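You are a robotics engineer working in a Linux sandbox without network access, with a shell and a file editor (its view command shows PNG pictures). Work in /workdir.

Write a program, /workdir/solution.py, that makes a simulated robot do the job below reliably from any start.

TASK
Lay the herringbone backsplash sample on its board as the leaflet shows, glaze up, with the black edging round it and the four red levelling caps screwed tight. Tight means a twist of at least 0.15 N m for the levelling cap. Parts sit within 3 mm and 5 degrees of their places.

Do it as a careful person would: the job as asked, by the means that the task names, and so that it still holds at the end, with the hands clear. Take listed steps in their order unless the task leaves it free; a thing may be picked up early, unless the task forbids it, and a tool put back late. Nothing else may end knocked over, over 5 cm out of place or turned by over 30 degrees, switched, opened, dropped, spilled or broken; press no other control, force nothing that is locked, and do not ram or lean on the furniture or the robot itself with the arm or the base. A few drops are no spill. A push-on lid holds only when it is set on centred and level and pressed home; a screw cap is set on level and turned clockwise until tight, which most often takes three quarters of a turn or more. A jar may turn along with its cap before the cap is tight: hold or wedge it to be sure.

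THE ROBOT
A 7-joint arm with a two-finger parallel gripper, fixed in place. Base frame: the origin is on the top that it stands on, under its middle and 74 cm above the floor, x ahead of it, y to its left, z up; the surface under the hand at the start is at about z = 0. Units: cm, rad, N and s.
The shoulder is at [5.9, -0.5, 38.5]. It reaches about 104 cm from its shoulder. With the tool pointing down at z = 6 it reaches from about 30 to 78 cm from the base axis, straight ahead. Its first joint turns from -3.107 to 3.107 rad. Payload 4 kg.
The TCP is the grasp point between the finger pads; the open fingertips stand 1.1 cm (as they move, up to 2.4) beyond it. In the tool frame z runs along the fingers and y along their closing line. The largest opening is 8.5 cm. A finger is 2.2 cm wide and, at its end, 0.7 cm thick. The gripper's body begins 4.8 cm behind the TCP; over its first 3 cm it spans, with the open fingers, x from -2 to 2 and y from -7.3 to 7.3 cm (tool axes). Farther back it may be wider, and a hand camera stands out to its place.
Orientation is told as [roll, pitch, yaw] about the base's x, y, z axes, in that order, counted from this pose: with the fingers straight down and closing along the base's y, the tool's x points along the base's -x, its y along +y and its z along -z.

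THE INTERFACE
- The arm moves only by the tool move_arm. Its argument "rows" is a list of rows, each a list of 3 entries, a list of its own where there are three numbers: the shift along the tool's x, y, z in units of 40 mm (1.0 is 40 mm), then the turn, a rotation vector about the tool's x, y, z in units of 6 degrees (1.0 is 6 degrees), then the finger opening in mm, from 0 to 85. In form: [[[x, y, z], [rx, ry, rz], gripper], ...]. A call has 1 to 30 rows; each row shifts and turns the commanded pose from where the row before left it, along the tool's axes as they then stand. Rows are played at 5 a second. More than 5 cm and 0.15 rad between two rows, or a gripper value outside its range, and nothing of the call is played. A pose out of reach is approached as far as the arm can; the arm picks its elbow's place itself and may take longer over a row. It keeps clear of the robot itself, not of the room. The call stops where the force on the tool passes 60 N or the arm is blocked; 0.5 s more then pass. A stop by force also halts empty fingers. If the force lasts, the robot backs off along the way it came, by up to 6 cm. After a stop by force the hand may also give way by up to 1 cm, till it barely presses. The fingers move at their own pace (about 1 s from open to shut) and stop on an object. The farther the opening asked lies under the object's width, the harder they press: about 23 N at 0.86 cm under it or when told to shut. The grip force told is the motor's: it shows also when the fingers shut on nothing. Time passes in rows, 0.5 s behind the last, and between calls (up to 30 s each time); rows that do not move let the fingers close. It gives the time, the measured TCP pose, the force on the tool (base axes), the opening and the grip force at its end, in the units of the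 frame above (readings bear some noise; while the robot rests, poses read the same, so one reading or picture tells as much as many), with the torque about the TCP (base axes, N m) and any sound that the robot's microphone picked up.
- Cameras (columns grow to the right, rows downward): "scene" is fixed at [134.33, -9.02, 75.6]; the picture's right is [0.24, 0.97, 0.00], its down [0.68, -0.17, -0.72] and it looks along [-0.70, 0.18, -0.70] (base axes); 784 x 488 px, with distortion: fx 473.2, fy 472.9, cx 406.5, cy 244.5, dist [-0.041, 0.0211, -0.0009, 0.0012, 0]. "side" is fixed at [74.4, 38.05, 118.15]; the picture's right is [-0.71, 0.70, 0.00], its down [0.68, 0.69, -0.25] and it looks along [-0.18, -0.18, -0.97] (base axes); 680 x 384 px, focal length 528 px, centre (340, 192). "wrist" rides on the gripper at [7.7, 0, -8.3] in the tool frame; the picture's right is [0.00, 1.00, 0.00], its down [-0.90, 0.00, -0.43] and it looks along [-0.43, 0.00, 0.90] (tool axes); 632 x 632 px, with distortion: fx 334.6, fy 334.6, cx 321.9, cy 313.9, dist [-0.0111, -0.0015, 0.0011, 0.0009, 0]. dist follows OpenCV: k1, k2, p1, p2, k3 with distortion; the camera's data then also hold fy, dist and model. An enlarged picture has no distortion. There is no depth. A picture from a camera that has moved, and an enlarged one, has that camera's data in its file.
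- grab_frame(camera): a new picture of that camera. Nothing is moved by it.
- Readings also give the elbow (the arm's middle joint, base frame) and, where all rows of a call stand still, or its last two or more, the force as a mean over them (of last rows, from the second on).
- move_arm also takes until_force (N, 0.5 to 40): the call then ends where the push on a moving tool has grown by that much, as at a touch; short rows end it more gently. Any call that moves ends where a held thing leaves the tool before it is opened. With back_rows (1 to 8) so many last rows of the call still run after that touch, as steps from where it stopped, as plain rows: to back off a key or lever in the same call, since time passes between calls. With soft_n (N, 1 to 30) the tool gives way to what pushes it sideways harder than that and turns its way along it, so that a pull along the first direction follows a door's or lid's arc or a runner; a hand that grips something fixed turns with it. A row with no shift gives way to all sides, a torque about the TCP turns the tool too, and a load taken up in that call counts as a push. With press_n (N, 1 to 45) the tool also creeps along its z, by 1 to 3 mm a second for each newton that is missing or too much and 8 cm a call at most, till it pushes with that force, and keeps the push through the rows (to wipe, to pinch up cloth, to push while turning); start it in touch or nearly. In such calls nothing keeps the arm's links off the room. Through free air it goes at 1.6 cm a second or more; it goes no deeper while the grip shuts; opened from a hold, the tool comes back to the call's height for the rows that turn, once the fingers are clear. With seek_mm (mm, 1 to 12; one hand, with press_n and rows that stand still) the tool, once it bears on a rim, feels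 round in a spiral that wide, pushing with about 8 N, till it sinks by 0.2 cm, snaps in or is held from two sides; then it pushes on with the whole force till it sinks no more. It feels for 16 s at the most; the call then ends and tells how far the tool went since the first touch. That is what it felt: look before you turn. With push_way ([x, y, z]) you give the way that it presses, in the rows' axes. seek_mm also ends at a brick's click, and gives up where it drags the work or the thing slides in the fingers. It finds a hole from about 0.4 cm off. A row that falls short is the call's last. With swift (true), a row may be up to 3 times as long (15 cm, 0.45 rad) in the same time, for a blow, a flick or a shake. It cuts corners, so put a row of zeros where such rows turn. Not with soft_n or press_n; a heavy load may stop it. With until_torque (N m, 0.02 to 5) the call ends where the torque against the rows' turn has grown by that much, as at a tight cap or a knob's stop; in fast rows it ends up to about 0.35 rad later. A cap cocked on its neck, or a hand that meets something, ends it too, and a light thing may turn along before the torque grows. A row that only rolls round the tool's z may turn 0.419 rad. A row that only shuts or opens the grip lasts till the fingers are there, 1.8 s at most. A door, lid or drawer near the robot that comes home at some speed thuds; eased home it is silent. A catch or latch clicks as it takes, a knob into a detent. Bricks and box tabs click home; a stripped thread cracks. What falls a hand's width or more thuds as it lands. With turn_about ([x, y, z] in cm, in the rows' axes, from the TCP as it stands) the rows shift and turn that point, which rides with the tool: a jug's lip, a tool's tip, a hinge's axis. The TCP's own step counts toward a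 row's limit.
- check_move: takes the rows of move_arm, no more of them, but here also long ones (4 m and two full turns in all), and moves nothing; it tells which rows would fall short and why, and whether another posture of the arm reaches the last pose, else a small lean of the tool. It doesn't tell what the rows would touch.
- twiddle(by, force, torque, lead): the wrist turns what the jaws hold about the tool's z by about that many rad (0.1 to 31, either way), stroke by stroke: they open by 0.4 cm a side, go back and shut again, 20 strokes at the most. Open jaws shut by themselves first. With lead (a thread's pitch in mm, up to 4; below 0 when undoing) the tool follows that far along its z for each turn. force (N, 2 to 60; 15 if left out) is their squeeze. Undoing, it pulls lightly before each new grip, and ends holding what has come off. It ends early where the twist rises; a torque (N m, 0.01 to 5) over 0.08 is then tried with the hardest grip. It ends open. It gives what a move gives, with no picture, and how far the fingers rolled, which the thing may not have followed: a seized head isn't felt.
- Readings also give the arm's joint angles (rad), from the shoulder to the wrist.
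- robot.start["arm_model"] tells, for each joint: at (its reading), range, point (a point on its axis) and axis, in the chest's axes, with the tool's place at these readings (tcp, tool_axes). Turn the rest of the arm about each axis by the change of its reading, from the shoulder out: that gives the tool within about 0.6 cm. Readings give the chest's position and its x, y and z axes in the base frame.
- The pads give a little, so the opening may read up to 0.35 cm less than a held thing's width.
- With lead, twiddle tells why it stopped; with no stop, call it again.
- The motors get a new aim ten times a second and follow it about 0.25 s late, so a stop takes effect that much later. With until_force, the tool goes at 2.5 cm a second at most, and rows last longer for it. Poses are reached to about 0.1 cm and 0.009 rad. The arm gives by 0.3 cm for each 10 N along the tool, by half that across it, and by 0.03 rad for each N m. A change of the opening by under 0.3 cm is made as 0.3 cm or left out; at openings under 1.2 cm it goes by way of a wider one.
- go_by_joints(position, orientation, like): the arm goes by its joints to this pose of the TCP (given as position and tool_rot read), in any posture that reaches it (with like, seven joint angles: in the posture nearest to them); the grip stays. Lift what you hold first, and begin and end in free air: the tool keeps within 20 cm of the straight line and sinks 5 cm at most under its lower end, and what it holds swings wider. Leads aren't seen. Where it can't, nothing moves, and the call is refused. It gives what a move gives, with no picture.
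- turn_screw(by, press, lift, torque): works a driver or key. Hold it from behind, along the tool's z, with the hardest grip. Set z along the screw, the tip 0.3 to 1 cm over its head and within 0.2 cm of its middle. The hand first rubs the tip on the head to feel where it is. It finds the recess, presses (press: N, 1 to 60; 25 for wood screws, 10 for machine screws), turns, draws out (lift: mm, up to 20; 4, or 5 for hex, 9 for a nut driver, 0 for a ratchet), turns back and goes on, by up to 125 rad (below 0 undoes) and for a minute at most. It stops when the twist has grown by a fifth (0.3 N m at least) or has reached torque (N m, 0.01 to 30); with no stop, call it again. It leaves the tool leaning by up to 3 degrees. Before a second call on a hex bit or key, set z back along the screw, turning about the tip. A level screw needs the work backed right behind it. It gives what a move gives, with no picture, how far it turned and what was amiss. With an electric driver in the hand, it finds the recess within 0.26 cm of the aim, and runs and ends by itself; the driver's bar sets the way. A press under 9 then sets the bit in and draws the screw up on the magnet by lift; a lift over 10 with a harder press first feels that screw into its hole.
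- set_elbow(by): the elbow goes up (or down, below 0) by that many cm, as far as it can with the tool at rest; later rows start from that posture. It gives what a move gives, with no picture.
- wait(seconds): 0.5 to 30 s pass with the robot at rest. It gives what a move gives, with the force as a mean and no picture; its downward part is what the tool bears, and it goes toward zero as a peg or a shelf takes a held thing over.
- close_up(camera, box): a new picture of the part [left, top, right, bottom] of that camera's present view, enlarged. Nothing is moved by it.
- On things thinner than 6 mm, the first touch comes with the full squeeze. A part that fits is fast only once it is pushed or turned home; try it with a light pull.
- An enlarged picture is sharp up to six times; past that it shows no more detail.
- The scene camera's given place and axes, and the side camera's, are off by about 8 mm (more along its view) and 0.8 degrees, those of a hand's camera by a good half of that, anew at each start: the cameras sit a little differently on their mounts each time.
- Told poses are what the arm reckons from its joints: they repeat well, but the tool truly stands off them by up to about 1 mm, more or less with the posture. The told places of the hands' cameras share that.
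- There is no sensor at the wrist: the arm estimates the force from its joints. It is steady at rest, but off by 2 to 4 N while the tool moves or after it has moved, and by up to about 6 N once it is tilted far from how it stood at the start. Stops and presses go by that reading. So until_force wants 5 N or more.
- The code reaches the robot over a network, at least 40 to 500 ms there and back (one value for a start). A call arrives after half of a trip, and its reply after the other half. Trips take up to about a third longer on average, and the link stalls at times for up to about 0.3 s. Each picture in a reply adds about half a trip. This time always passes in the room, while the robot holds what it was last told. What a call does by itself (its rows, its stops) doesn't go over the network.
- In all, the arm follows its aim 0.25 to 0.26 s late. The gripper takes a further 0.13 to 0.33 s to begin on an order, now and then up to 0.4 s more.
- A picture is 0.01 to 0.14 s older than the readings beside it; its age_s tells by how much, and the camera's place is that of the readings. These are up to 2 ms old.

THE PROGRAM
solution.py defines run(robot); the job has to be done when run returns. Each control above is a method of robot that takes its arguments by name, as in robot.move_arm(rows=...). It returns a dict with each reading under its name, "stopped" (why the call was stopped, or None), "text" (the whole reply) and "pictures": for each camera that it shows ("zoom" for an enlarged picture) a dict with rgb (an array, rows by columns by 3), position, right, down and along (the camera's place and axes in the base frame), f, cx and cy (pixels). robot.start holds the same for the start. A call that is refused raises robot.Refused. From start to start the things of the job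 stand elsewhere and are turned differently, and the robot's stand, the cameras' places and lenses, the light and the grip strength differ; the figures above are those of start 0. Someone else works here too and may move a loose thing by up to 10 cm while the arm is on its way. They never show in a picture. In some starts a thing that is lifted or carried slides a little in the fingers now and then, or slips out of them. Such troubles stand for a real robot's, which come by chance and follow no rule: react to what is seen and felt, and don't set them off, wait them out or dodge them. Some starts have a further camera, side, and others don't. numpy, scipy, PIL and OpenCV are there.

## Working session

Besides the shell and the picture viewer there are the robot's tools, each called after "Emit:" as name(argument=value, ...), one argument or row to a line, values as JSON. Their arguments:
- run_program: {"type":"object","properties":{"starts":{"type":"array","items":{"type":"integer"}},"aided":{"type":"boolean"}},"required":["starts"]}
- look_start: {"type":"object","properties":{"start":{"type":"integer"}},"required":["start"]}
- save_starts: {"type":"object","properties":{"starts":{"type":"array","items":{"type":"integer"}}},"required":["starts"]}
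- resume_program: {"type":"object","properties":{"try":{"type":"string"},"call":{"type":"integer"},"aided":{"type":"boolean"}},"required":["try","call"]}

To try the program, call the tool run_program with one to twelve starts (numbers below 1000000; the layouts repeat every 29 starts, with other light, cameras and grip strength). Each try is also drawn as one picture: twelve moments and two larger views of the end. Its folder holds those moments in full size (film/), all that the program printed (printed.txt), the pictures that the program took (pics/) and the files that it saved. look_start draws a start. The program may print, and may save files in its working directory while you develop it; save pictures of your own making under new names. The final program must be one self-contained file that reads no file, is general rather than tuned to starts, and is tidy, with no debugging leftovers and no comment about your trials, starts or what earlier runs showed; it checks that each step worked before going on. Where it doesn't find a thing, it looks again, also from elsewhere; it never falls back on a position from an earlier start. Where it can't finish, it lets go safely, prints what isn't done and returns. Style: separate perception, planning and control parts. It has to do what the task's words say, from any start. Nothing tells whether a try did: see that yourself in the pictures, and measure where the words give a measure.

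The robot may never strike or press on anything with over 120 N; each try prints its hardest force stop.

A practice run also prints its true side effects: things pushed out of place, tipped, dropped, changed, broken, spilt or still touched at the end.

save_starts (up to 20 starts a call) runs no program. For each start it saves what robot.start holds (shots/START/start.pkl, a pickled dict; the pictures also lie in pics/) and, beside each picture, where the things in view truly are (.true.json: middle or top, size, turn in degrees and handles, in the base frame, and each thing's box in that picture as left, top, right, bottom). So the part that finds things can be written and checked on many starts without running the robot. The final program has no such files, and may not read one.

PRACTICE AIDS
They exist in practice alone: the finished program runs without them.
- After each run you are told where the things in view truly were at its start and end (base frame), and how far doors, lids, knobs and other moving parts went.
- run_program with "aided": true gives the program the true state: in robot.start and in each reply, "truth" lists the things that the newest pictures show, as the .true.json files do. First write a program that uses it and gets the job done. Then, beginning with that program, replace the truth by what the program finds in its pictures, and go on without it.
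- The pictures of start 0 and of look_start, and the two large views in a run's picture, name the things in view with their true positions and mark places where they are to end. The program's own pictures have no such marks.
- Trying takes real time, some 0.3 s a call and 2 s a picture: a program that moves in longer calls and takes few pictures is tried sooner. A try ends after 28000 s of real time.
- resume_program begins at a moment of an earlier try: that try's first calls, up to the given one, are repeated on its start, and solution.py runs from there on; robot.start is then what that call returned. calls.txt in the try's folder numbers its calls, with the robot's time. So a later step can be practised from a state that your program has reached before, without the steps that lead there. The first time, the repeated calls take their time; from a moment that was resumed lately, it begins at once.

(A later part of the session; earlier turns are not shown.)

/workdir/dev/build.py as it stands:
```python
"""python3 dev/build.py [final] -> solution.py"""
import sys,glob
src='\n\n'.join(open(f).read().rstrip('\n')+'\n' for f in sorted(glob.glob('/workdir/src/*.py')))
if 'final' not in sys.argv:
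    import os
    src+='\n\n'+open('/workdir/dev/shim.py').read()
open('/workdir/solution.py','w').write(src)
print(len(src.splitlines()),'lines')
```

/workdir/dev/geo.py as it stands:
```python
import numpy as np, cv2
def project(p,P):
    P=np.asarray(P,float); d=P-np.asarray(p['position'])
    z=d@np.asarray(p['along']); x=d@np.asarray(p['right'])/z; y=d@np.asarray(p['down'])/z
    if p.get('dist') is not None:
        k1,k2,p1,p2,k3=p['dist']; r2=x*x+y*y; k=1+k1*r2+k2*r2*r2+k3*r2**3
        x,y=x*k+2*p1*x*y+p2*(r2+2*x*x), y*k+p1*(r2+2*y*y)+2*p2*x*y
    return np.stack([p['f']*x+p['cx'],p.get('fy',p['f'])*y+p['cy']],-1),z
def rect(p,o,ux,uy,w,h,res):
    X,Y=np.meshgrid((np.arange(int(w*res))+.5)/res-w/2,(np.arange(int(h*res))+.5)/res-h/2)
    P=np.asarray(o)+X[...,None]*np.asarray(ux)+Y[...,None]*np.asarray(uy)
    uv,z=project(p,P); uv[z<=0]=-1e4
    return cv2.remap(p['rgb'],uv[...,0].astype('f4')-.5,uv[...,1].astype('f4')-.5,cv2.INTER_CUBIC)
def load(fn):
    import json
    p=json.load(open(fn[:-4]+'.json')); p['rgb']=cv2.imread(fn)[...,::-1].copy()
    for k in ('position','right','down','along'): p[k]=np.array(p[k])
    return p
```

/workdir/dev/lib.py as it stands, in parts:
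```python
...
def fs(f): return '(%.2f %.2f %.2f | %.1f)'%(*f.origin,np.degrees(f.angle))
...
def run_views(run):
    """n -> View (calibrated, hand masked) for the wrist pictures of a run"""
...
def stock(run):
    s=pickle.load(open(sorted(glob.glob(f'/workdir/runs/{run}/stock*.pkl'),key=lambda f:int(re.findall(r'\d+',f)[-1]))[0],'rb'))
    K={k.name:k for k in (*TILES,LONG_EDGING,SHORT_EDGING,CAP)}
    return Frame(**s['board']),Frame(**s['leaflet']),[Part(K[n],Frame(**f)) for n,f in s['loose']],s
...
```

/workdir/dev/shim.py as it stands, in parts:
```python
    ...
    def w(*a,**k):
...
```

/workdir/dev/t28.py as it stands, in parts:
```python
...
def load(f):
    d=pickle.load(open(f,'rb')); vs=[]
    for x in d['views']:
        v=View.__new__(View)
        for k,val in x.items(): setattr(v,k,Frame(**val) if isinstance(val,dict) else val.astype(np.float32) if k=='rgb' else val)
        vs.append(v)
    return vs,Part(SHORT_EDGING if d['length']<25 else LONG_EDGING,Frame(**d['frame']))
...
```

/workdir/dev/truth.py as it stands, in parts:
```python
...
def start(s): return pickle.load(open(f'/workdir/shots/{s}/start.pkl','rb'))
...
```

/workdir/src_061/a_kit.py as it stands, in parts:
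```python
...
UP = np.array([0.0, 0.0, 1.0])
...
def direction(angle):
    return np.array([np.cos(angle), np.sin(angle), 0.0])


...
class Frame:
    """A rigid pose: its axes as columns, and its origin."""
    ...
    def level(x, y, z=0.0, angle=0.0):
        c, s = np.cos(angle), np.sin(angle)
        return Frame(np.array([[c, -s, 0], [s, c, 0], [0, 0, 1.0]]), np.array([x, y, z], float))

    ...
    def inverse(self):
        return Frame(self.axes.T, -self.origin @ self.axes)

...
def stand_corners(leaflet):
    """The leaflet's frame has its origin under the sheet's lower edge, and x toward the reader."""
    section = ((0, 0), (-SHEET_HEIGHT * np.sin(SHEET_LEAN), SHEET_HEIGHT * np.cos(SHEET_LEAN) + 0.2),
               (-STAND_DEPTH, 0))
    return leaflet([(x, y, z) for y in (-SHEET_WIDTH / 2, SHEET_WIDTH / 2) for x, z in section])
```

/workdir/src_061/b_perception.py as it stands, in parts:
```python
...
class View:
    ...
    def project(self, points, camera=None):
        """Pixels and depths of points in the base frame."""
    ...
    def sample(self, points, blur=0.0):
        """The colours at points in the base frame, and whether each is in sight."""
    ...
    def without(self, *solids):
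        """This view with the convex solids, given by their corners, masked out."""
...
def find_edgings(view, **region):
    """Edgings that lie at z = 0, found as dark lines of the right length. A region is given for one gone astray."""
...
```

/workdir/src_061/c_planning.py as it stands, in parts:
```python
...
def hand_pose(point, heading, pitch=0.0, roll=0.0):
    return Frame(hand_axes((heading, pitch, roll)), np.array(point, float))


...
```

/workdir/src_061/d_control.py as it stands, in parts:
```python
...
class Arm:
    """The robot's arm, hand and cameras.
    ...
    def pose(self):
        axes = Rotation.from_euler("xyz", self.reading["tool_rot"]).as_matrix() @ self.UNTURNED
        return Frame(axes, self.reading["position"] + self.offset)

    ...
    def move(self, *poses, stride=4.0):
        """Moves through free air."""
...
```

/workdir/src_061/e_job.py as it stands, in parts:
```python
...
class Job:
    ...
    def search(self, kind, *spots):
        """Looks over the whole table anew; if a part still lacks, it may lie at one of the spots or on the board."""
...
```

View /workdir/runs/063_start3073/film.png

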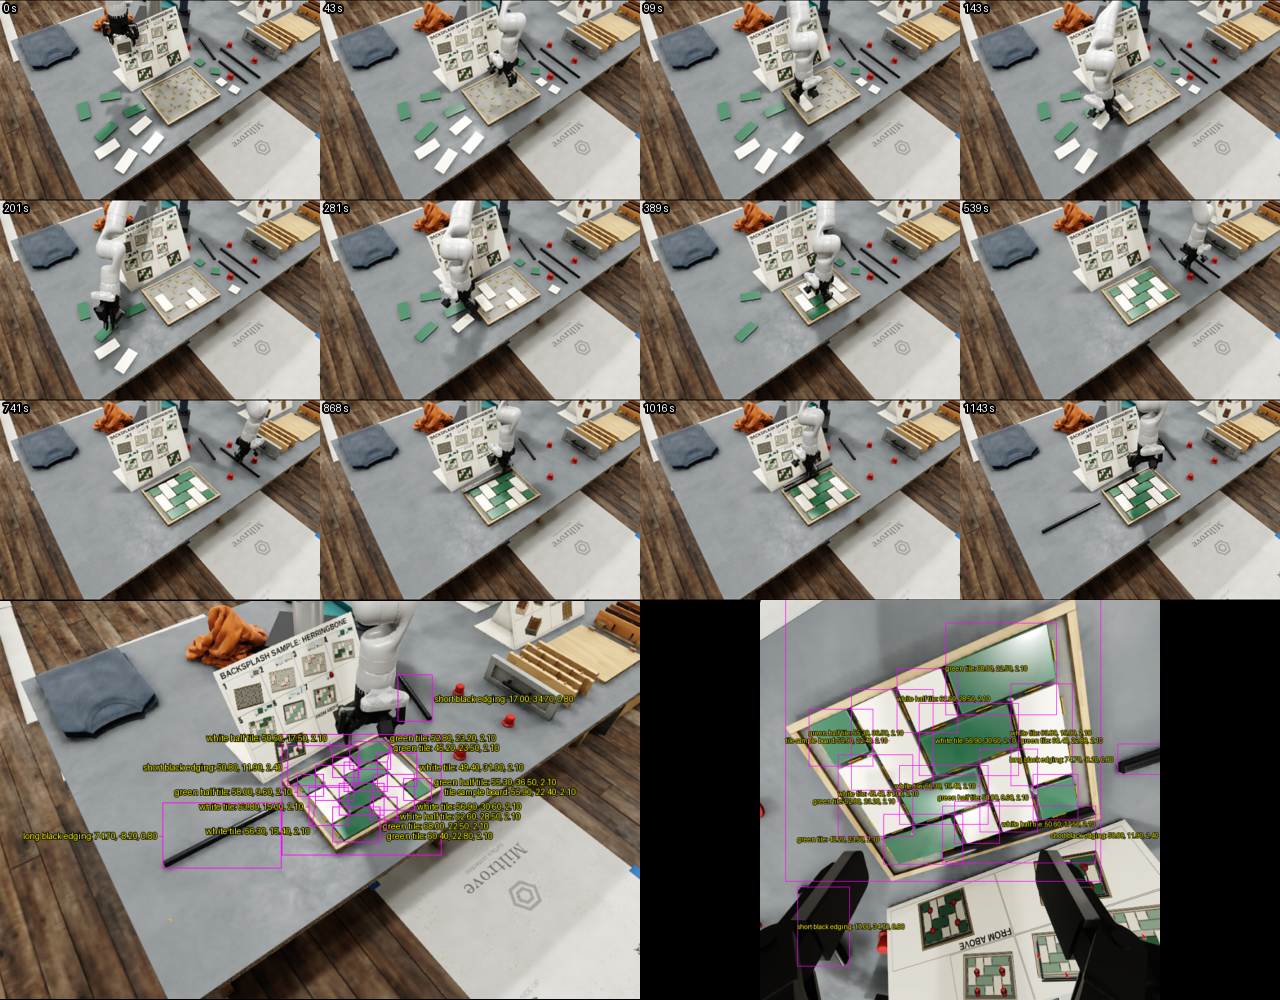

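```bash
cd /workdir; grep -n "edging" runs/063_start3073/log.txt | sed -n 1,30p | cut -c1-210; sed -n 355,408p src/b_perception.py
```

```text
57:     long edging(26.71 53.90 0.00|44.9) 2.60
58:     long edging(31.96 46.71 0.00|45.3) 2.30
59:     short edging(17.04 34.67 -0.00|27.7) 2.00
619:> lay  long edging at (0.0, 11.8) on the board
620: = next_move  -> LAY long edging(31.96 46.71 0.00|45.3) hold<0.00 0.00 2.77 h0.00 p-0.00 r0.00> o2.8 -> (47.93 15.03 1.60|-47.7) c1.3 
621: > measure  long edging(31.96 46.71 0.00|45.3) <31.96 46.71 2.77 h0.79 p0.00 r0.00>
626: = next_move  -> LAY long edging(32.01 46.69 0.00|45.1) hold<0.00 0.00 2.77 h0.00 p-0.00 r0.00> o2.8 -> (47.93 15.03 1.60|-47.7) c1.3 
627: > carry  LAY long edging(32.01 46.69 0.00|45.1) hold<0.00 0.00 2.77 h0.00 p-0.00 r0.00> o2.8 -> (47.93 15.03 1.60|-47.7) c1.3
628:  > pick  LAY long edging(32.01 46.69 0.00|45.1) hold<0.00 0.00 2.77 h0.00 p-0.00 r0.00> o2.8 -> (47.93 15.03 1.60|-47.7) c1.3
633:  > hover  LAY long edging(32.01 46.69 0.00|45.1) hold<0.00 0.00 2.77 h0.00 p-0.00 r0.00> o2.8 -> (47.93 15.03 1.60|-47.7) c1.3
639:  > set_down  LAY long edging(32.01 46.69 0.00|45.1) hold<0.00 0.00 2.77 h0.00 p-0.00 r0.00> o2.8 -> (47.93 15.03 1.60|-47.7) c1.3
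645:  > check  long edging(47.93 15.03 1.60|-47.7) long edging at (0.0, 11.8) on the board
646:   > touch  long edging(47.93 15.03 1.60|-47.7) long edging at (0.0, 11.8) on the board -0.330
652:   > touch  long edging(47.93 15.03 1.60|-47.7) long edging at (0.0, 11.8) on the board 0.330
659: > trace  long edging(47.93 15.03 1.60|-47.7)* <54.66 7.61 5.52 h-0.84 p-0.00 r0.00>
673: > search  long edging [47.934, 15.03, 1.6]
698:      short edging(17.02 34.67 0.00|27.6) 2.95
700:      long edging(26.69 53.98 -0.00|45.3) 1.65
701: = next_move  -> LAY long edging(26.69 53.98 -0.00|45.3) hold<0.00 0.00 2.77 h0.00 p-0.00 r0.00> o2.8 -> (47.93 15.03 1.60|-47.7) c1.5 
702: > measure  long edging(26.69 53.98 -0.00|45.3) <26.69 53.98 2.77 h0.79 p0.00 r0.00>
709: = next_move  -> LAY long edging(26.65 53.87 0.00|44.9) hold<0.00 0.00 2.77 h0.00 p-0.00 r0.00> o2.8 -> (47.93 15.03 1.60|-47.7) c1.5 
710: > carry  LAY long edging(26.65 53.87 0.00|44.9) hold<0.00 0.00 2.77 h0.00 p-0.00 r0.00> o2.8 -> (47.93 15.03 1.60|-47.7) c1.5
711:  > pick  LAY long edging(26.65 53.87 0.00|44.9) hold<0.00 0.00 2.77 h0.00 p-0.00 r0.00> o2.8 -> (47.93 15.03 1.60|-47.7) c1.5
716:  > hover  LAY long edging(26.65 53.87 0.00|44.9) hold<0.00 0.00 2.77 h0.00 p-0.00 r0.00> o2.8 -> (47.93 15.03 1.60|-47.7) c1.5
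722:  > set_down  LAY long edging(26.65 53.87 0.00|44.9) hold<0.00 0.00 2.77 h0.00 p-0.00 r0.00> o2.8 -> (47.93 15.03 1.60|-47.7) c1.5
726:  > put_back  long edging(26.65 53.87 0.00|44.9)
732: > trace  long edging(26.58 53.84 1.60|0.0)* <26.65 53.87 2.77 h0.78 p-0.00 r0.00>
741:  > measure_roll  long edging(26.57 53.81 0.00|44.9)*
754: = next_move  -> LAY long edging(26.57 53.81 0.00|44.9) hold<0.00 0.00 2.77 h0.00 p-0.00 r0.00> o2.8 -> (47.93 15.03 1.60|-47.7) c1.5 
755: > carry  LAY long edging(26.57 53.81 0.00|44.9) hold<0.00 0.00 2.77 h0.00 p-0.00 r0.00> o2.8 -> (47.93 15.03 1.60|-47.7) c1.5
                    parts.append(Part(kind, fit.frame, fit.support))
    return parts


def is_edging(view, kind, frame, astray=False):
    """Whether a bar shows at the frame that is darker than its sides, is not brown, and ends where it should.

    One that has gone astray need not lie on the bare table, and one of its ends may be hidden.
    """
    def patch(along, across):
        colours, seen = view.sample(frame(box_corners(along, across, (0.8,))).reshape(len(along), -1, 3))
        return np.where(seen, np.log(colours.max(axis=2) + 12), np.nan), colours

    half, width = kind.length / 2, np.linspace(-0.6, 0.6, 7)
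    along = np.linspace(0.8 - half, half - 0.8, 16)
    across, colours = patch(along, width)
    core, shade = across.min(axis=1), np.median(shades(colours), axis=(0, 1))
    sides = [patch(along, sign * np.linspace(1.2, 2.4, 5)) for sign in (-1, 1)]
    contrast = np.minimum(*(light.max(axis=1) for light, _ in sides)) - core
    ends = [patch(sign * (half + np.array([0.8, 1.4, 2.0])), width)[0].min(axis=1).max() for sign in (-1, 1)]
    if np.isnan(contrast).mean() > 0.4 or np.isnan(ends).sum() > astray:
        return False
    left, right = (np.median(shades(colours[np.arange(len(along)), np.nan_to_num(light).argmax(axis=1)]), axis=0)
                   for light, colours in sides)
    contrast = np.nanpercentile(contrast, 10)
    bare = is_grey(left) and is_grey(right) and np.abs(left - right)[1:].max() < 0.12
    return (contrast > 0.45 and np.nanmin(ends) - np.nanmedian(core) > 0.65 * contrast
            and shade[2] < min(left[2], right[2]) + 0.2 and (bare or astray))


def find_edgings(view, **region):
    """Edgings that lie at z = 0, found as dark lines of the right length. A region is given for one gone astray."""
    plan = Plan(view, 0.8, 3, **region)
    light = np.ascontiguousarray(plan.shades[..., 0], np.float32)
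    usual = cv2.morphologyEx(cv2.morphologyEx(light, cv2.MORPH_CLOSE, plan.disc(5)), cv2.MORPH_OPEN, plan.disc(9))
    dark = (np.clip((usual - light - 0.25) / 0.4, 0, 1) * plan.seen).astype(np.float32)
    bare = ((1 - dark) * (plan.seen | bool(region))).astype(np.float32)
    candidates = {LONG_EDGING: [], SHORT_EDGING: []}
    for angle in np.radians(np.arange(0, 180, 2)):
        turned, free = plan.turned(dark, angle), plan.mean(plan.turned(bare, angle), 0.9, 0.9)
        line = plan.mean(cv2.dilate(turned, np.ones((3, 1))), 3, 0)
        for kind, found in candidates.items():
            half = kind.length / 2
            weakest = np.min([plan.shifted(line, x, 0) for x in np.linspace(1.7 - half, half - 1.7, 7)], axis=0)
            ends = np.minimum(plan.shifted(free, half + 1.5, 0), plan.shifted(free, -half - 1.5, 0))
            found += plan.peaks(np.minimum(weakest, ends) * (0.5 + plan.mean(turned, kind.length, 1.4) / 2),
                                0.45, angle)
    parts = []
    for kind, found in candidates.items():
        for _, frame in best_apart(found, kind.length, 3.6)[:8]:
            fit = fit_part(view, kind, frame, (1.6, 0.9, 0, 0, 0, 0.04))
            if fit.support > 0.55 and fit.sighted > 0.7 and is_edging(view, kind, fit.frame, astray=bool(region)):
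                parts.append(Part(kind, fit.frame, fit.support))
    return parts
```

```bash
cd /workdir; awk '/#303 /,/#324 /' runs/063_start3077/log.txt | cut -c1-200
```

```text
  #303 move_ t571 <18.19 31.03 26.99 h1.76 p-0.00 r0.00> F[-0.5, 0.1, 0.0] M0.08 w8.53 q3 -0.36 q7 0.43  
  #304 pic wrist w8.53
  > update  view304
     moved (30.98 39.92 -0.00|36.2) short edging(30.58 40.46 -0.00|36.3)
 = measure -> False 
 = next_move  -> LAY green half tile(10.44 25.02 -0.00|33.6) hold<0.10 0.00 2.37 h0.00 p-0.10 r0.00> o6.3 -> (56.51 5.77 1.60|45.0) c5.3 
 > measure  green half tile(10.44 25.02 -0.00|33.6) <10.52 25.08 2.37 h0.59 p-0.10 r0.00>
  #305 move_ t574 <9.92 24.72 11.76 h0.59 p-0.10 r0.00> F[-1.0, -0.5, 1.4] M0.02 w8.53 q3 -0.09 q7 -0.67  
  #306 pic wrist w8.53
  > update  view306
 = measure -> True 
 = next_move  -> LAY green half tile(10.39 25.04 -0.00|33.7) hold<0.10 0.00 2.37 h0.00 p-0.10 r0.00> o6.3 -> (56.51 5.77 1.60|45.0) c5.3 
 > carry  LAY green half tile(10.39 25.04 -0.00|33.7) hold<0.10 0.00 2.37 h0.00 p-0.10 r0.00> o6.3 -> (56.51 5.77 1.60|45.0) c5.3
  > pick  LAY green half tile(10.39 25.04 -0.00|33.7) hold<0.10 0.00 2.37 h0.00 p-0.10 r0.00> o6.3 -> (56.51 5.77 1.60|45.0) c5.3
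   #307 move_ t576 <9.93 24.69 11.84 h0.59 p-0.10 r0.00> F[-0.7, -0.8, 1.3] M-0.03 w6.32 q3 -0.10 q7 -0.66  
   #308 move_ t577 <9.93 24.69 11.84 h0.59 p-0.10 r0.00> F[-0.5, -0.6, 1.5] M-0.02 w6.32 q3 -0.10 q7 -0.66  
   #309 wait t579 <9.93 24.69 11.84 h0.59 p-0.10 r0.00> F[-0.5, -0.8, 1.4] M-0.03 w6.32 q3 -0.10 q7 -0.66  
  ! pick a move was stopped: it fell short
 ! carry a move was stopped: it fell short
 = next_move  -> LAY green half tile(10.39 25.04 -0.00|33.7) hold<0.10 0.00 2.37 h0.00 p-0.10 r0.00> o6.3 -> (56.51 5.77 1.60|45.0) c6.0 
 > measure  green half tile(10.39 25.04 -0.00|33.7) <10.48 25.09 2.37 h0.59 p-0.10 r0.00>
  #310 move_ t580 <9.87 24.65 11.77 h0.58 p-0.10 r-0.00> F[-0.3, -1.1, 1.0] M0.00 w6.32 q3 -0.10 q7 -0.67  
  #311 move_ t581 <9.89 24.65 11.77 h0.58 p-0.10 r0.00> F[-0.6, -0.9, 1.0] M0.02 w8.53 q3 -0.10 q7 -0.67  
  #312 pic wrist w8.53
  > update  view312
 = measure -> True 
 = next_move  -> LAY green half tile(10.42 25.07 -0.00|33.8) hold<0.10 0.00 2.37 h0.00 p-0.10 r0.00> o6.3 -> (56.51 5.77 1.60|45.0) c6.0 
 > carry  LAY green half tile(10.42 25.07 -0.00|33.8) hold<0.10 0.00 2.37 h0.00 p-0.10 r0.00> o6.3 -> (56.51 5.77 1.60|45.0) c6.0
  > pick  LAY green half tile(10.42 25.07 -0.00|33.8) hold<0.10 0.00 2.37 h0.00 p-0.10 r0.00> o6.3 -> (56.51 5.77 1.60|45.0) c6.0
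   #313 move_ t583 <9.89 24.65 11.77 h0.58 p-0.10 r0.00> F[-0.4, -0.9, 0.8] M0.02 w6.32 q3 -0.10 q7 -0.67  
   #314 move_ t584 <9.89 24.65 11.77 h0.58 p-0.10 r0.00> F[-0.5, -0.9, 1.0] M0.02 w6.32 q3 -0.10 q7 -0.67  
   #315 wait t586 <9.89 24.65 11.77 h0.58 p-0.10 r0.00> F[-0.5, -1.0, 0.8] M0.01 w6.32 q3 -0.10 q7 -0.67  
  ! pick a move was stopped: it fell short
 ! carry a move was stopped: it fell short
 > trace  green half tile(10.42 25.07 -0.00|33.8)* <9.89 24.65 11.77 h0.58 p-0.10 r0.00>
  #316 move_ t587 <12.37 26.41 15.33 h0.58 p-0.20 r0.00> F[-0.8, -0.3, -1.7] M0.04 w6.32 q3 -0.13 q7 -0.53  
  #317 move_ t589 <12.38 26.40 15.31 h0.58 p-0.20 r0.00> F[-0.9, -0.3, -1.5] M0.04 w8.53 q3 -0.13 q7 -0.53  
  #318 pic wrist w8.53
  #319 move_ t592 <9.93 27.42 15.31 h1.79 p-0.20 r-0.01> F[0.6, -0.7, -0.2] M0.04 w8.53 q3 -0.29 q7 -0.07  
  #320 pic wrist w8.53
  = find_stray  -> (10.42 25.07 -0.00|123.5) [1.8s]
  > update  view320
 = trace -> True [2.1s]
 = next_move  -> LAY green half tile(10.36 25.01 -0.00|123.6) hold<-0.00 -0.10 2.37 h-1.57 p-0.10 r0.00> o6.3 -> (56.51 5.77 1.60|135.0) c6.3 
 > carry  LAY green half tile(10.36 25.01 -0.00|123.6) hold<-0.00 -0.10 2.37 h-1.57 p-0.10 r0.00> o6.3 -> (56.51 5.77 1.60|135.0) c6.3
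  > pick  LAY green half tile(10.36 25.01 -0.00|123.6) hold<-0.00 -0.10 2.37 h-1.57 p-0.10 r0.00> o6.3 -> (56.51 5.77 1.60|135.0) c6.3
   #321 move_ t596 <9.94 27.43 15.31 h1.78 p-0.20 r-0.01> F[0.8, -0.8, -0.3] M0.04 w6.32 q3 -0.29 q7 -0.07  
   #322 move_ t598 <10.36 25.41 8.62 h0.75 p-0.12 r0.01> F[-0.3, -0.2, -0.5] M0.05 w6.32 q3 -0.10 q7 -0.57  
   #323 wait t600 <10.35 25.40 8.60 h0.75 p-0.12 r0.01> F[-0.3, -0.1, -0.6] M0.07 w6.32 q3 -0.10 q7 -0.57  
  ! pick a move was stopped: it fell short
 ! carry a move was stopped: it fell short
 > trace  green half tile(10.36 25.01 -0.00|123.6)* <10.35 25.40 8.60 h0.75 p-0.12 r0.01>
  #324 move_ t601 <12.08 26.60 15.32 h0.75 p-0.20 r0.00> F[-0.3, -0.7, -1.4] M-0.07 w6.32 q3 -0.17 q7 -0.50  
```

```bash
cd /workdir; grep -A16 "^#309 " runs/063_start3077/texts.txt | cut -c1-400;  grep -A16 "^#323 " runs/063_start3077/texts.txt | cut -c1-400; python3 - <<'E'
import pickle,numpy as np
s=pickle.load(open('/workdir/shots/3/start.pkl','rb')); print(s['arm_model'])
E
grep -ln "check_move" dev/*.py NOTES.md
cd dev; cat > t66.py <<'E'
from lib import *
run='063_start3073'; V=run_views(run); b,l,parts,s=stock(run)
ims=[]
F=Frame.level(31.96,46.71,0,np.radians(45.3))
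ns=[n for n in V.ns if n<32 or 290<n<296]
for n in ns:
    v=V[n].without(stand_corners(l)); found=[p for p in find_edgings(v) if np.linalg.norm(p.frame.origin[:2]-[33,48])<6]
    if not found: continue
    print(n,[(p.kind.name,fs(p.frame),round(p.score,2)) for p in found])
    g=F(np.stack([*np.meshgrid(np.linspace(-22,22,620),np.linspace(7,-7,197)),np.full((197,620),.8)],-1))
    c,seen=v.sample(g); im=(c*(0.6+0.4*seen[...,None])).astype(np.uint8)[...,::-1].copy(); cv2.putText(im,str(n),(3,14),0,.5,(0,255,255)); ims.append(im)
while len(ims)%2: ims.append(0*ims[0])
cv2.imwrite('o.png',np.vstack([np.hstack(ims[i:i+2]) for i in range(0,len(ims),2)]))
E
python3 t66.py
```

```text
#309 time: 578.8
position: [9.82, 24.68, 11.84]
tool_rot: [-0.002, -0.101, -2.55]
contact_force: [-0.5, -0.8, 1.4]
mean force: [-0.55, -0.73, 1.36]
moment: [0.0, -0.06, -0.03]
gripper_width: 6.32
gripper_force: 0.0
joint angles: [1.253, 0.581, -0.096, 2.426, -0.082, 0.211, -0.663]
elbow: [13.72, 21.7, 73.7]
chest position: [0.0, 0.01, 38.47]
chest axes: [[1.0, 0.0, 0.0], [0.0, 1.0, 0.0], [0.0, 0.0, 1.0]]
#315 time: 586.1
position: [9.78, 24.64, 11.77]
tool_rot: [-0.002, -0.101, -2.558]
contact_force: [-0.5, -1.0, 0.8]
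mean force: [-0.55, -0.91, 0.98]
#323 time: 600.2
position: [10.24, 25.39, 8.6]
tool_rot: [-0.005, -0.117, -2.391]
contact_force: [-0.3, -0.1, -0.6]
mean force: [-0.43, -0.12, -0.57]
moment: [-0.24, -0.03, 0.07]
gripper_width: 6.32
gripper_force: 0.0
joint angles: [1.241, 0.703, -0.105, 2.389, -0.003, 0.148, -0.571]
elbow: [15.31, 25.5, 70.61]
chest position: [0.0, 0.01, 38.47]
chest axes: [[1.0, 0.0, 0.0], [0.0, 1.0, 0.0], [0.0, 0.0, 1.0]]
#331 time: 614.8
position: [9.7, 25.21, 9.04]
tool_rot: [-0.002, -0.121, -2.274]
contact_force: [0.0, 1.1, 0.5]
mean force: [0.07, 1.05, 0.45]
{'at': [0.81228, 0.41504, -0.12846, 1.68826, 0.05986, 1.04109, 2.18079], 'range': [[-3.05433, 3.05433], [-2.19911, 2.19911], [-3.05433, 3.05433], [0.03491, 2.53073], [-3.05433, 3.05433], [-2.04204, 2.04204], [-3.05433, 3.05433]], 'point': [[6.0, 0.0, -12.83], [6.39, -0.37, 0.0], [12.69, 5.35, 19.26], [18.01, 11.89, 38.54], [27.82, 27.01, 28.06], [33.05, 34.52, 22.71], [33.04, 34.54, 5.97]], 'axis': [[0.0, 0.0, 1.0], [-0.7259, 0.6878, 0.0], [-0.2774, -0.2927, -0.9151], [-0.8006, 0.597, 0.0517], [-0.495, -0.7074, 0.5045], [-0.8193, 0.5733, 0.0], [-0.0005, -0.0008, 1.0]], 'slides': [False, False, False, False, False, False, False], 'tcp': [33.05, 34.55, -8.24], 'tool_axes': [[-1.0, 0.0005, -0.0005], [0.0005, 1.0, 0.0008], [0.0005, 0.0008, -1.0]]}
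15 [('long edging', '(31.96 46.71 0.00 | 45.3)', np.float64(0.8)), ('short edging', '(35.07 49.86 -0.00 | 45.4)', np.float64(1.0))]
17 [('long edging', '(32.12 46.63 0.00 | 45.1)', np.float64(0.75)), ('short edging', '(35.20 49.72 0.00 | 45.1)', np.float64(1.0))]
19 [('long edging', '(31.63 46.97 -0.00 | 45.3)', np.float64(0.75)), ('short edging', '(35.21 49.70 0.00 | 45.4)', np.float64(1.0))]
293 [('long edging', '(32.01 46.67 0.00 | 45.2)', np.float64(0.8)), ('short edging', '(35.07 49.74 0.00 | 45.3)', np.float64(1.0))]
```

View /workdir/dev/o.png

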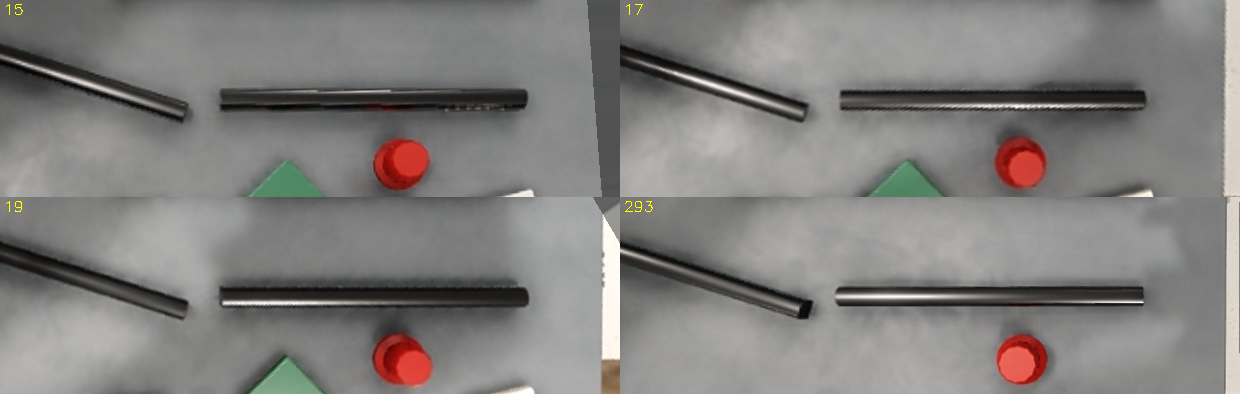

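```bash
cd /workdir/dev; cat > extra.py <<'E'
def run(robot):
    r=robot.wait(seconds=0.5)
    ax=Rotation.from_euler("xyz", r["tool_rot"]).as_matrix() @ Arm.UNTURNED
    here=Frame(ax,np.array(r['position']))
    def check(*poses):
        fr=[here,*poses]; st=[a.inverse()*b for a,b in zip(fr,fr[1:])]
        rows=[[(s.origin/4).tolist(),(Rotation.from_matrix(s.axes).as_rotvec()/np.radians(6)).tolist(),63] for s in st]
        return robot.check_move(rows=rows)
    for p in (-0.1,0,-0.25):
        c=check(hand_pose((10.4,25.1,7.5),0.59,p),hand_pose((10.4,25.1,2.4),0.59,p))
        print(p,list(c.keys()),c['text'][:900]); print()
    c=robot.move_arm(rows=[[[0,0,1.0],[0,0,0],63]]); print(c['text'][:1200])
E
cd ..; python3 dev/build.py
```

```text
2514 lines
```

Emit:
resume_program(
  try="063_start3077",
  call=307,
)

```text
start 3077: the program ran to its end; ended at 579 s after 5 calls; force stops 0; side effects: none; picture: runs/064_start3077/film.png
truly, at the start (base frame, cm): tile sample board middle [53.8, 18.4, 2.1], turned 135.0 degrees; white half tile middle [58.7, 38.9, 0.5], turned -51.0 degrees; white tile middle [80.5, 12.1, 0.5], turned 155.0 degrees; white tile middle [93.0, -1.0, 0.5], turned 40.0 degrees; white tile middle [77.2, 2.5, 0.5], turned 146.0 degrees; white tile middle [91.0, -14.0, 0.5], turned 134.0 degrees; white half tile middle [46.0, 40.2, 0.5], turned 108.0 degrees; green tile middle [67.0, -5.3, 0.5], turned 160.0 degrees; green half tile middle [13.4, 51.2, 0.5], turned 94.0 degrees; green tile middle [85.2, -23.7, 0.5], turned -138.0 degrees; green tile middle [67.5, -27.3, 0.5], turned 156.0 degrees; green half tile middle [18.6, 28.0, 0.5], turned -50.0 degrees; green tile middle [78.6, -11.6, 0.5], turned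 141.0 degrees; short black edging middle [30.6, 40.1, 0.8], turned 127.0 degrees; short black edging middle [28.0, 48.1, 0.8], turned 137.0 degrees; long black edging middle [23.1, 50.4, 0.8], turned 135.0 degrees
truly, at the end (base frame, cm): tile sample board middle [53.8, 18.4, 2.1], turned 135.0 degrees; white half tile middle [60.2, 24.8, 2.1], turned -45.0 degrees; white tile middle [54.4, 26.7, 2.1], turned -134.0 degrees; white tile middle [54.4, 11.5, 2.1], turned 45.0 degrees; white tile middle [62.1, 11.5, 2.1], turned -134.0 degrees; white tile middle [46.8, 26.8, 2.1], turned -135.0 degrees; white half tile middle [48.7, 13.3, 2.1], turned 134.0 degrees; green tile middle [58.3, 19.1, 2.1], turned 135.0 degrees; green half tile middle [52.5, 32.5, 2.1], turned 44.0 degrees; green tile middle [43.0, 19.1, 2.1], turned 135.0 degrees; green tile middle [65.9, 19.1, 2.1], turned 135.0 degrees; green half tile middle [10.3, 25.0, 0.5], turned -56.0 degrees; green tile middle [50.7, 19.1, 2.1], turned 135.0 degrees; short black edging middle [30.7, 40.0, 0.8], turned 126.0 degrees; short black edging middle [27.8, 48.3, 0.8], turned 136.0 degrees; long black edging middle [23.1, 50.4, 0.8], turned 135.0 degrees
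-0.1 ['stopped', 'text', 'would fall short', 'pictures'] would fall short: row 1, 2 (row 1: the arm would meet the robot's body; short by 4.4 cm and 0.0 rad; another posture of the arm reaches the last pose)

0 ['stopped', 'text', 'would fall short', 'pictures'] would fall short: row 1, 2 (row 1: the arm would meet the robot's body; short by 4.4 cm and 0.105 rad; no clear posture reaches the last pose from here; it does with the tool turned by [-0.262, 0.052, 0.0] rad about the base axes)

-0.25 ['stopped', 'text', 'would fall short', 'pictures'] would fall short: row 1, 2 (row 1: the arm would meet the robot's body; short by 4.4 cm and 0.157 rad; another posture of the arm reaches the last pose)

time: 579.0
position: [9.82, 24.71, 11.82]
tool_rot: [-0.002, -0.101, -2.55]
contact_force: [-0.4, -0.7, 1.3]
moment: [0.0, -0.04, -0.02]
gripper_width: 6.32
gripper_force: 0.1
joint angles: [1.253, 0.581, -0.096, 2.426, -0.082, 0.211, -0.663]
elbow: [13.68, 21.69, 73.7]
out of reach, approached as far as the arm can: row 1 (row 1: the arm would meet the robot's body; short by 4.0 cm and 0.0 rad)
joints allow a turn about the tool's z of: [3.491, -5.236]
chest position: [0.0, 0.01, 38.47]
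chest axes: [[1.0, 0.0, 0.0], [0.0, 1.0, 0.0], [0.0, 0.0, 1.0]]
```

```bash
cd /workdir/dev; python3 - <<'E'
import cv2,glob,numpy as np
ims=[]
for f in ['/workdir/runs/063_start3077/pics/000_scene.png','/workdir/runs/063_start3076/pics/000_scene.png','/workdir/runs/063_start3082/pics/000_scene.png']:
    im=cv2.imread(f); ims.append(cv2.resize(im[:200,230:560],None,fx=1.3,fy=1.3))
import sys; sys.path.insert(0,'.')
from lib import *
V=run_views('063_start3077'); w=[cv2.resize(V[n].rgb.astype(np.uint8)[...,::-1],(429,429)) for n in (302,304,320) if n in V.ns]
while len(w)<3: w.append(0*w[0])
cv2.imwrite('o.png',np.vstack([np.hstack(ims),np.hstack(w)]))
E
cat > extra.py <<'E'
def run(robot):
    r=robot.wait(seconds=0.5)
    arm=Arm(_Proxy(robot,{**r,'pictures':robot.grab_frame(camera='wrist')['pictures']}))
    arm.move(hand_pose((20,38,20),1.2,0)); r=arm.reading
    here=Frame(arm.pose.axes,np.array(r['position']))
    def check(*poses):
        fr=[here,*poses]; st=[a.inverse()*b for a,b in zip(fr,fr[1:])]
        rows=[[(s.origin/4).tolist(),(Rotation.from_matrix(s.axes).as_rotvec()/np.radians(6)).tolist(),63] for s in st]
        return robot.check_move(rows=rows)
    out=[]
    for az in np.radians([-100,-80,-60,-30,0,30,60,80,100]):
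        S=np.array([5.9,0,0])
        for tw in (0,-0.8,0.8,1.57,-1.57):
            for p in (0,-0.25):
                for z in (2.4,):
                    rs=np.arange(36,17,-1.0)
                    lead=[hand_pose(S+40*direction(a)+20*UP,a) for a in np.linspace(1.2,az,5)[1:]]+[hand_pose(S+38*direction(az)+z*UP,az+tw,p)]
                    c=check(*lead,*[hand_pose(S+R*direction(az)+z*UP,az+tw,p) for R in rs])
                    out.append((az,tw,p,z,c['would fall short'],c['text']))
    _pk.dump(out,open('map.pkl','wb'))
class _Proxy:
    def __init__(s,r,start): s._r=r; s.start=start
    def __getattr__(s,k): return getattr(s._r,k)
E
cd ..; python3 dev/build.py
```

```text
2514 lines
```

View /workdir/dev/o.png

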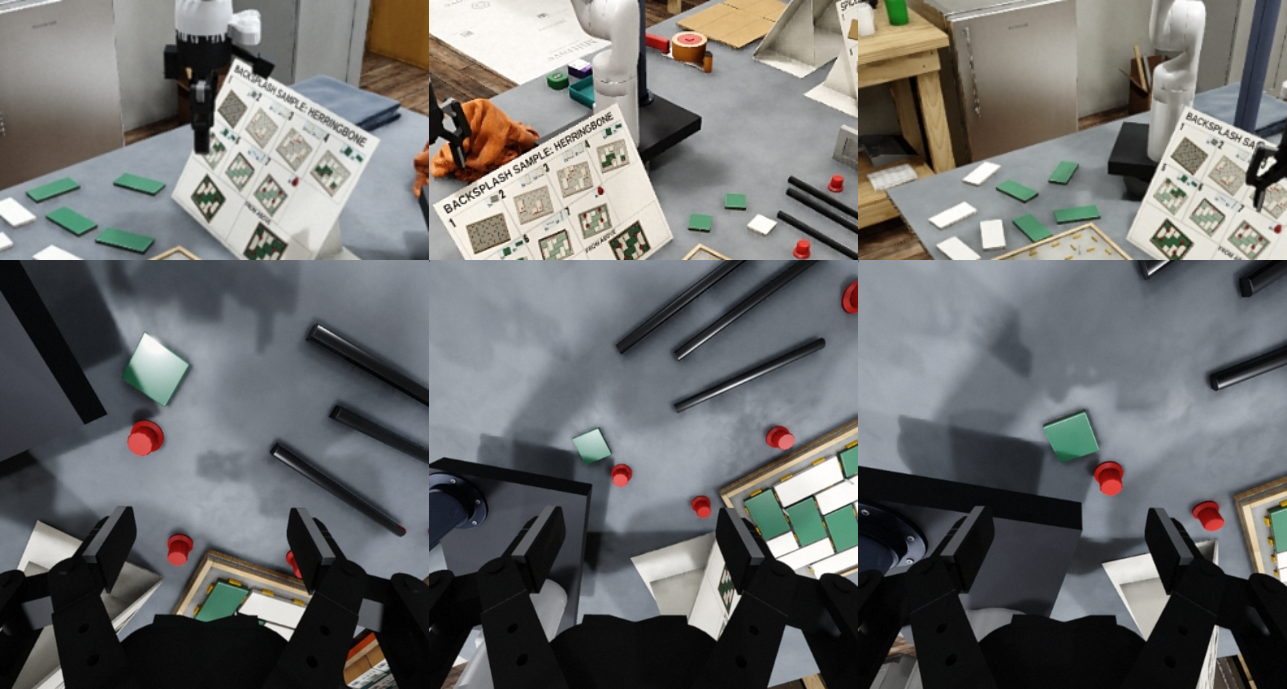

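Emit:
resume_program(
  try="063_start3077",
  call=307,
)

```text
start 3077: the program crashed; ended at 580 s after 5 calls; force stops 0; side effects: none; picture: runs/065_start3077/film.png
truly, at the start (base frame, cm): tile sample board middle [53.8, 18.4, 2.1], turned 135.0 degrees; white half tile middle [58.7, 38.9, 0.5], turned -51.0 degrees; white tile middle [80.5, 12.1, 0.5], turned 155.0 degrees; white tile middle [93.0, -1.0, 0.5], turned 40.0 degrees; white tile middle [77.2, 2.5, 0.5], turned 146.0 degrees; white tile middle [91.0, -14.0, 0.5], turned 134.0 degrees; white half tile middle [46.0, 40.2, 0.5], turned 108.0 degrees; green tile middle [67.0, -5.3, 0.5], turned 160.0 degrees; green half tile middle [13.4, 51.2, 0.5], turned 94.0 degrees; green tile middle [85.2, -23.7, 0.5], turned -138.0 degrees; green tile middle [67.5, -27.3, 0.5], turned 156.0 degrees; green half tile middle [18.6, 28.0, 0.5], turned -50.0 degrees; green tile middle [78.6, -11.6, 0.5], turned 141.0 degrees; short black edging middle [30.6, 40.1, 0.8], turned 127.0 degrees; short black edging middle [28.0, 48.1, 0.8], turned 137.0 degrees; long black edging middle [23.1, 50.4, 0.8], turned 135.0 degrees
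truly, at the end (base frame, cm): tile sample board middle [53.8, 18.4, 2.1], turned 135.0 degrees; white half tile middle [60.2, 24.8, 2.1], turned -45.0 degrees; white tile middle [54.4, 26.7, 2.1], turned -134.0 degrees; white tile middle [54.4, 11.5, 2.1], turned 45.0 degrees; white tile middle [62.1, 11.5, 2.1], turned -134.0 degrees; white tile middle [46.8, 26.8, 2.1], turned -135.0 degrees; white half tile middle [48.7, 13.3, 2.1], turned 134.0 degrees; green tile middle [58.3, 19.1, 2.1], turned 135.0 degrees; green half tile middle [52.5, 32.5, 2.1], turned 44.0 degrees; green tile middle [43.0, 19.1, 2.1], turned 135.0 degrees; green tile middle [65.9, 19.1, 2.1], turned 135.0 degrees; green half tile middle [10.3, 25.0, 0.5], turned -56.0 degrees; green tile middle [50.7, 19.1, 2.1], turned 135.0 degrees; short black edging middle [30.7, 40.0, 0.8], turned 126.0 degrees; short black edging middle [27.8, 48.3, 0.8], turned 136.0 degrees; long black edging middle [23.1, 50.4, 0.8], turned 135.0 degrees
Traceback (most recent call last):
  File "<string>", line 19, in run
KeyError: 'would fall short'
```

```bash
cd /workdir/dev; sed -i "s/c\['would fall short'\]/c.get('would fall short')/" extra.py; cd ..; python3 dev/build.py; cd dev; cat > t67.py <<'E'
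from lib import *
V=run_views('063_start3077')
k=632/429
def tri(obs):
    def f(p): return np.concatenate([V[n].project(p)[0]-np.array(u)*k for n,u in obs])
    r=least_squares(f,[12,18,10]); return r.x.round(1),np.abs(r.fun).max().round(1)
print('corner top',tri([(302,(83,161)),(304,(587-429,494-260)),(320,(1082-858,529-260))]))
print('corner low',tri([(302,(106,153)),(304,(590-429,485-260)),(320,(1080-858,503-260))]))
E
python3 t67.py
```

```text
2514 lines
corner top (array([12. , 21.7, 10.2]), np.float64(2.4))
corner low (array([12. , 21.6,  7. ]), np.float64(1.1))
```

Emit:
resume_program(
  try="063_start3077",
  call=307,
)

```text
start 3077: the program ran to its end; ended at 601 s after 93 calls; force stops 0; side effects: none; picture: runs/066_start3077/film.png
truly, at the start (base frame, cm): tile sample board middle [53.8, 18.4, 2.1], turned 135.0 degrees; white half tile middle [58.7, 38.9, 0.5], turned -51.0 degrees; white tile middle [80.5, 12.1, 0.5], turned 155.0 degrees; white tile middle [93.0, -1.0, 0.5], turned 40.0 degrees; white tile middle [77.2, 2.5, 0.5], turned 146.0 degrees; white tile middle [91.0, -14.0, 0.5], turned 134.0 degrees; white half tile middle [46.0, 40.2, 0.5], turned 108.0 degrees; green tile middle [67.0, -5.3, 0.5], turned 160.0 degrees; green half tile middle [13.4, 51.2, 0.5], turned 94.0 degrees; green tile middle [85.2, -23.7, 0.5], turned -138.0 degrees; green tile middle [67.5, -27.3, 0.5], turned 156.0 degrees; green half tile middle [18.6, 28.0, 0.5], turned -50.0 degrees; green tile middle [78.6, -11.6, 0.5], turned 141.0 degrees; short black edging middle [30.6, 40.1, 0.8], turned 127.0 degrees; short black edging middle [28.0, 48.1, 0.8], turned 137.0 degrees; long black edging middle [23.1, 50.4, 0.8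], turned 135.0 degrees
truly, at the end (base frame, cm): tile sample board middle [53.8, 18.4, 2.1], turned 135.0 degrees; white half tile middle [60.2, 24.8, 2.1], turned -45.0 degrees; white tile middle [54.4, 26.7, 2.1], turned -134.0 degrees; white tile middle [54.4, 11.5, 2.1], turned 45.0 degrees; white tile middle [62.1, 11.5, 2.1], turned -134.0 degrees; white tile middle [46.8, 26.8, 2.1], turned -135.0 degrees; white half tile middle [48.7, 13.3, 2.1], turned 134.0 degrees; green tile middle [58.3, 19.1, 2.1], turned 135.0 degrees; green half tile middle [52.5, 32.5, 2.1], turned 44.0 degrees; green tile middle [43.0, 19.1, 2.1], turned 135.0 degrees; green tile middle [65.9, 19.1, 2.1], turned 135.0 degrees; green half tile middle [10.3, 25.0, 0.5], turned -56.0 degrees; green tile middle [50.7, 19.1, 2.1], turned 135.0 degrees; short black edging middle [30.7, 40.0, 0.8], turned 126.0 degrees; short black edging middle [27.8, 48.3, 0.8], turned 136.0 degrees; long black edging middle [23.1, 50.4, 0.8], turned 135.0 degrees
```

```bash
cd /workdir/dev; python3 - <<'E'
import pickle,re,numpy as np
o=pickle.load(open('/workdir/runs/066_start3077/map.pkl','rb'))
cur=None
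for az,tw,p,z,w,t in o:
    if az!=cur: print('\naz',round(np.degrees(az)),end=': '); cur=az
    m=re.search(r'row (\d+): ([a-z\' ]+)',t)
    print('tw%.1f p%.2f'%(tw,p), (36-(int(m[1])-6), m[2][-10:]) if m else 'ok',end=' | ')
print(); print(o[0][4],o[0][5][:300])
E
cat > t68.py <<'E'
from cm import *
# plan views at the plate's height, for several starts
ims=[]
for run in ['063_start3077','063_start3076','063_start3082']:
    V=run_views(run); b,l,parts,s=stock(run); vs=[V[n] for n in s['views']]
    x,y=np.meshgrid(np.linspace(-30,40,420),np.linspace(40,-40,480)); P=np.stack([x,y,0*x+10.2],-1)
    import warnings; warnings.simplefilter('ignore')
    cols=np.stack([np.where(v.sample(P)[1][...,None],v.sample(P)[0],np.nan) for v in vs])
    im=np.nan_to_num(np.nanmedian(cols,axis=0)).astype(np.uint8)[...,::-1].copy()
    cv2.rectangle(im,(int(18*6),int((40-21.7)*6)),(int(42*6),int((40+21.7)*6)),(0,255,0),1); ims.append(im)
cv2.imwrite('o.png',np.hstack(ims))
E
python3 t68.py
```

```text
az -100: tw0.0 p0.00 (22, 'joint ') | tw0.0 p-0.25 ok | tw-0.8 p0.00 (22, 'joint ') | tw-0.8 p-0.25 (19, "bot's body") | tw0.8 p0.00 (23, 'joint ') | tw0.8 p-0.25 ok | tw1.6 p0.00 (23, 'joint ') | tw1.6 p-0.25 (20, 'joint ') | tw-1.6 p0.00 (23, 'joint ') | tw-1.6 p-0.25 (20, 'joint ') | 
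az -80: tw0.0 p0.00 (23, 'joint ') | tw0.0 p-0.25 ok | tw-0.8 p0.00 (22, 'joint ') | tw-0.8 p-0.25 ok | tw0.8 p0.00 (23, 'joint ') | tw0.8 p-0.25 ok | tw1.6 p0.00 (23, 'joint ') | tw1.6 p-0.25 (20, 'joint ') | tw-1.6 p0.00 (23, 'joint ') | tw-1.6 p-0.25 (20, 'joint ') | 
az -60: tw0.0 p0.00 (23, 'joint ') | tw0.0 p-0.25 ok | tw-0.8 p0.00 (23, 'joint ') | tw-0.8 p-0.25 ok | tw0.8 p0.00 (23, 'joint ') | tw0.8 p-0.25 ok | tw1.6 p0.00 (23, 'joint ') | tw1.6 p-0.25 (20, 'joint ') | tw-1.6 p0.00 (23, 'joint ') | tw-1.6 p-0.25 (22, 'joint ') | 
az -30: tw0.0 p0.00 (23, 'joint ') | tw0.0 p-0.25 ok | tw-0.8 p0.00 (23, 'joint ') | tw-0.8 p-0.25 ok | tw0.8 p0.00 (23, 'joint ') | tw0.8 p-0.25 ok | tw1.6 p0.00 (23, 'joint ') | tw1.6 p-0.25 (20, 'joint ') | tw-1.6 p0.00 (23, 'joint ') | tw-1.6 p-0.25 (20, 'joint ') | 
az 0: tw0.0 p0.00 (23, 'joint ') | tw0.0 p-0.25 ok | tw-0.8 p0.00 (23, 'joint ') | tw-0.8 p-0.25 ok | tw0.8 p0.00 (23, 'joint ') | tw0.8 p-0.25 ok | tw1.6 p0.00 (23, 'joint ') | tw1.6 p-0.25 (20, 'joint ') | tw-1.6 p0.00 (23, 'joint ') | tw-1.6 p-0.25 (21, 'joint ') | 
az 30: tw0.0 p0.00 (23, 'joint ') | tw0.0 p-0.25 ok | tw-0.8 p0.00 (23, 'joint ') | tw-0.8 p-0.25 ok | tw0.8 p0.00 (23, 'joint ') | tw0.8 p-0.25 ok | tw1.6 p0.00 (23, 'joint ') | tw1.6 p-0.25 (20, 'joint ') | tw-1.6 p0.00 (23, 'joint ') | tw-1.6 p-0.25 (21, 'joint ') | 
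az 60: tw0.0 p0.00 (23, 'joint ') | tw0.0 p-0.25 (21, "bot's body") | tw-0.8 p0.00 (23, 'joint ') | tw-0.8 p-0.25 ok | tw0.8 p0.00 (26, "bot's body") | tw0.8 p-0.25 (26, "bot's body") | tw1.6 p0.00 (23, 'joint ') | tw1.6 p-0.25 (24, "bot's body") | tw-1.6 p0.00 (23, 'joint ') | tw-1.6 p-0.25 (21, 'joint ') | 
az 80: tw0.0 p0.00 (24, "bot's body") | tw0.0 p-0.25 (22, "bot's body") | tw-0.8 p0.00 (26, "bot's body") | tw-0.8 p-0.25 (25, "bot's body") | tw0.8 p0.00 (27, "bot's body") | tw0.8 p-0.25 (26, "bot's body") | tw1.6 p0.00 (29, "bot's body") | tw1.6 p-0.25 (29, "bot's body") | tw-1.6 p0.00 (29, "bot's body") | tw-1.6 p-0.25 (29, "bot's body") | 
az 100: tw0.0 p0.00 (24, "bot's body") | tw0.0 p-0.25 (23, "bot's body") | tw-0.8 p0.00 (27, "bot's body") | tw-0.8 p-0.25 (26, "bot's body") | tw0.8 p0.00 (28, "bot's body") | tw0.8 p-0.25 (27, "bot's body") | tw1.6 p0.00 (29, "bot's body") | tw1.6 p-0.25 (29, "bot's body") | tw-1.6 p0.00 (29, "bot's body") | tw-1.6 p-0.25 (29, "bot's body") | 
row 20, 21, 22, 23, 24 (row 20: joint 4 at its end (1 is at the shoulder); short by 1.0 cm and 0.0 rad; no clear posture reaches the last pose from here; it does with the tool turned by [0.209, 0.157, 0.0] rad about the base axes) would fall short: row 20, 21, 22, 23, 24 (row 20: joint 4 at its end (1 is at the shoulder); short by 1.0 cm and 0.0 rad; no clear posture reaches the last pose from here; it does with the tool turned by [0.209, 0.157, 0.0] rad about the base axes)
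```

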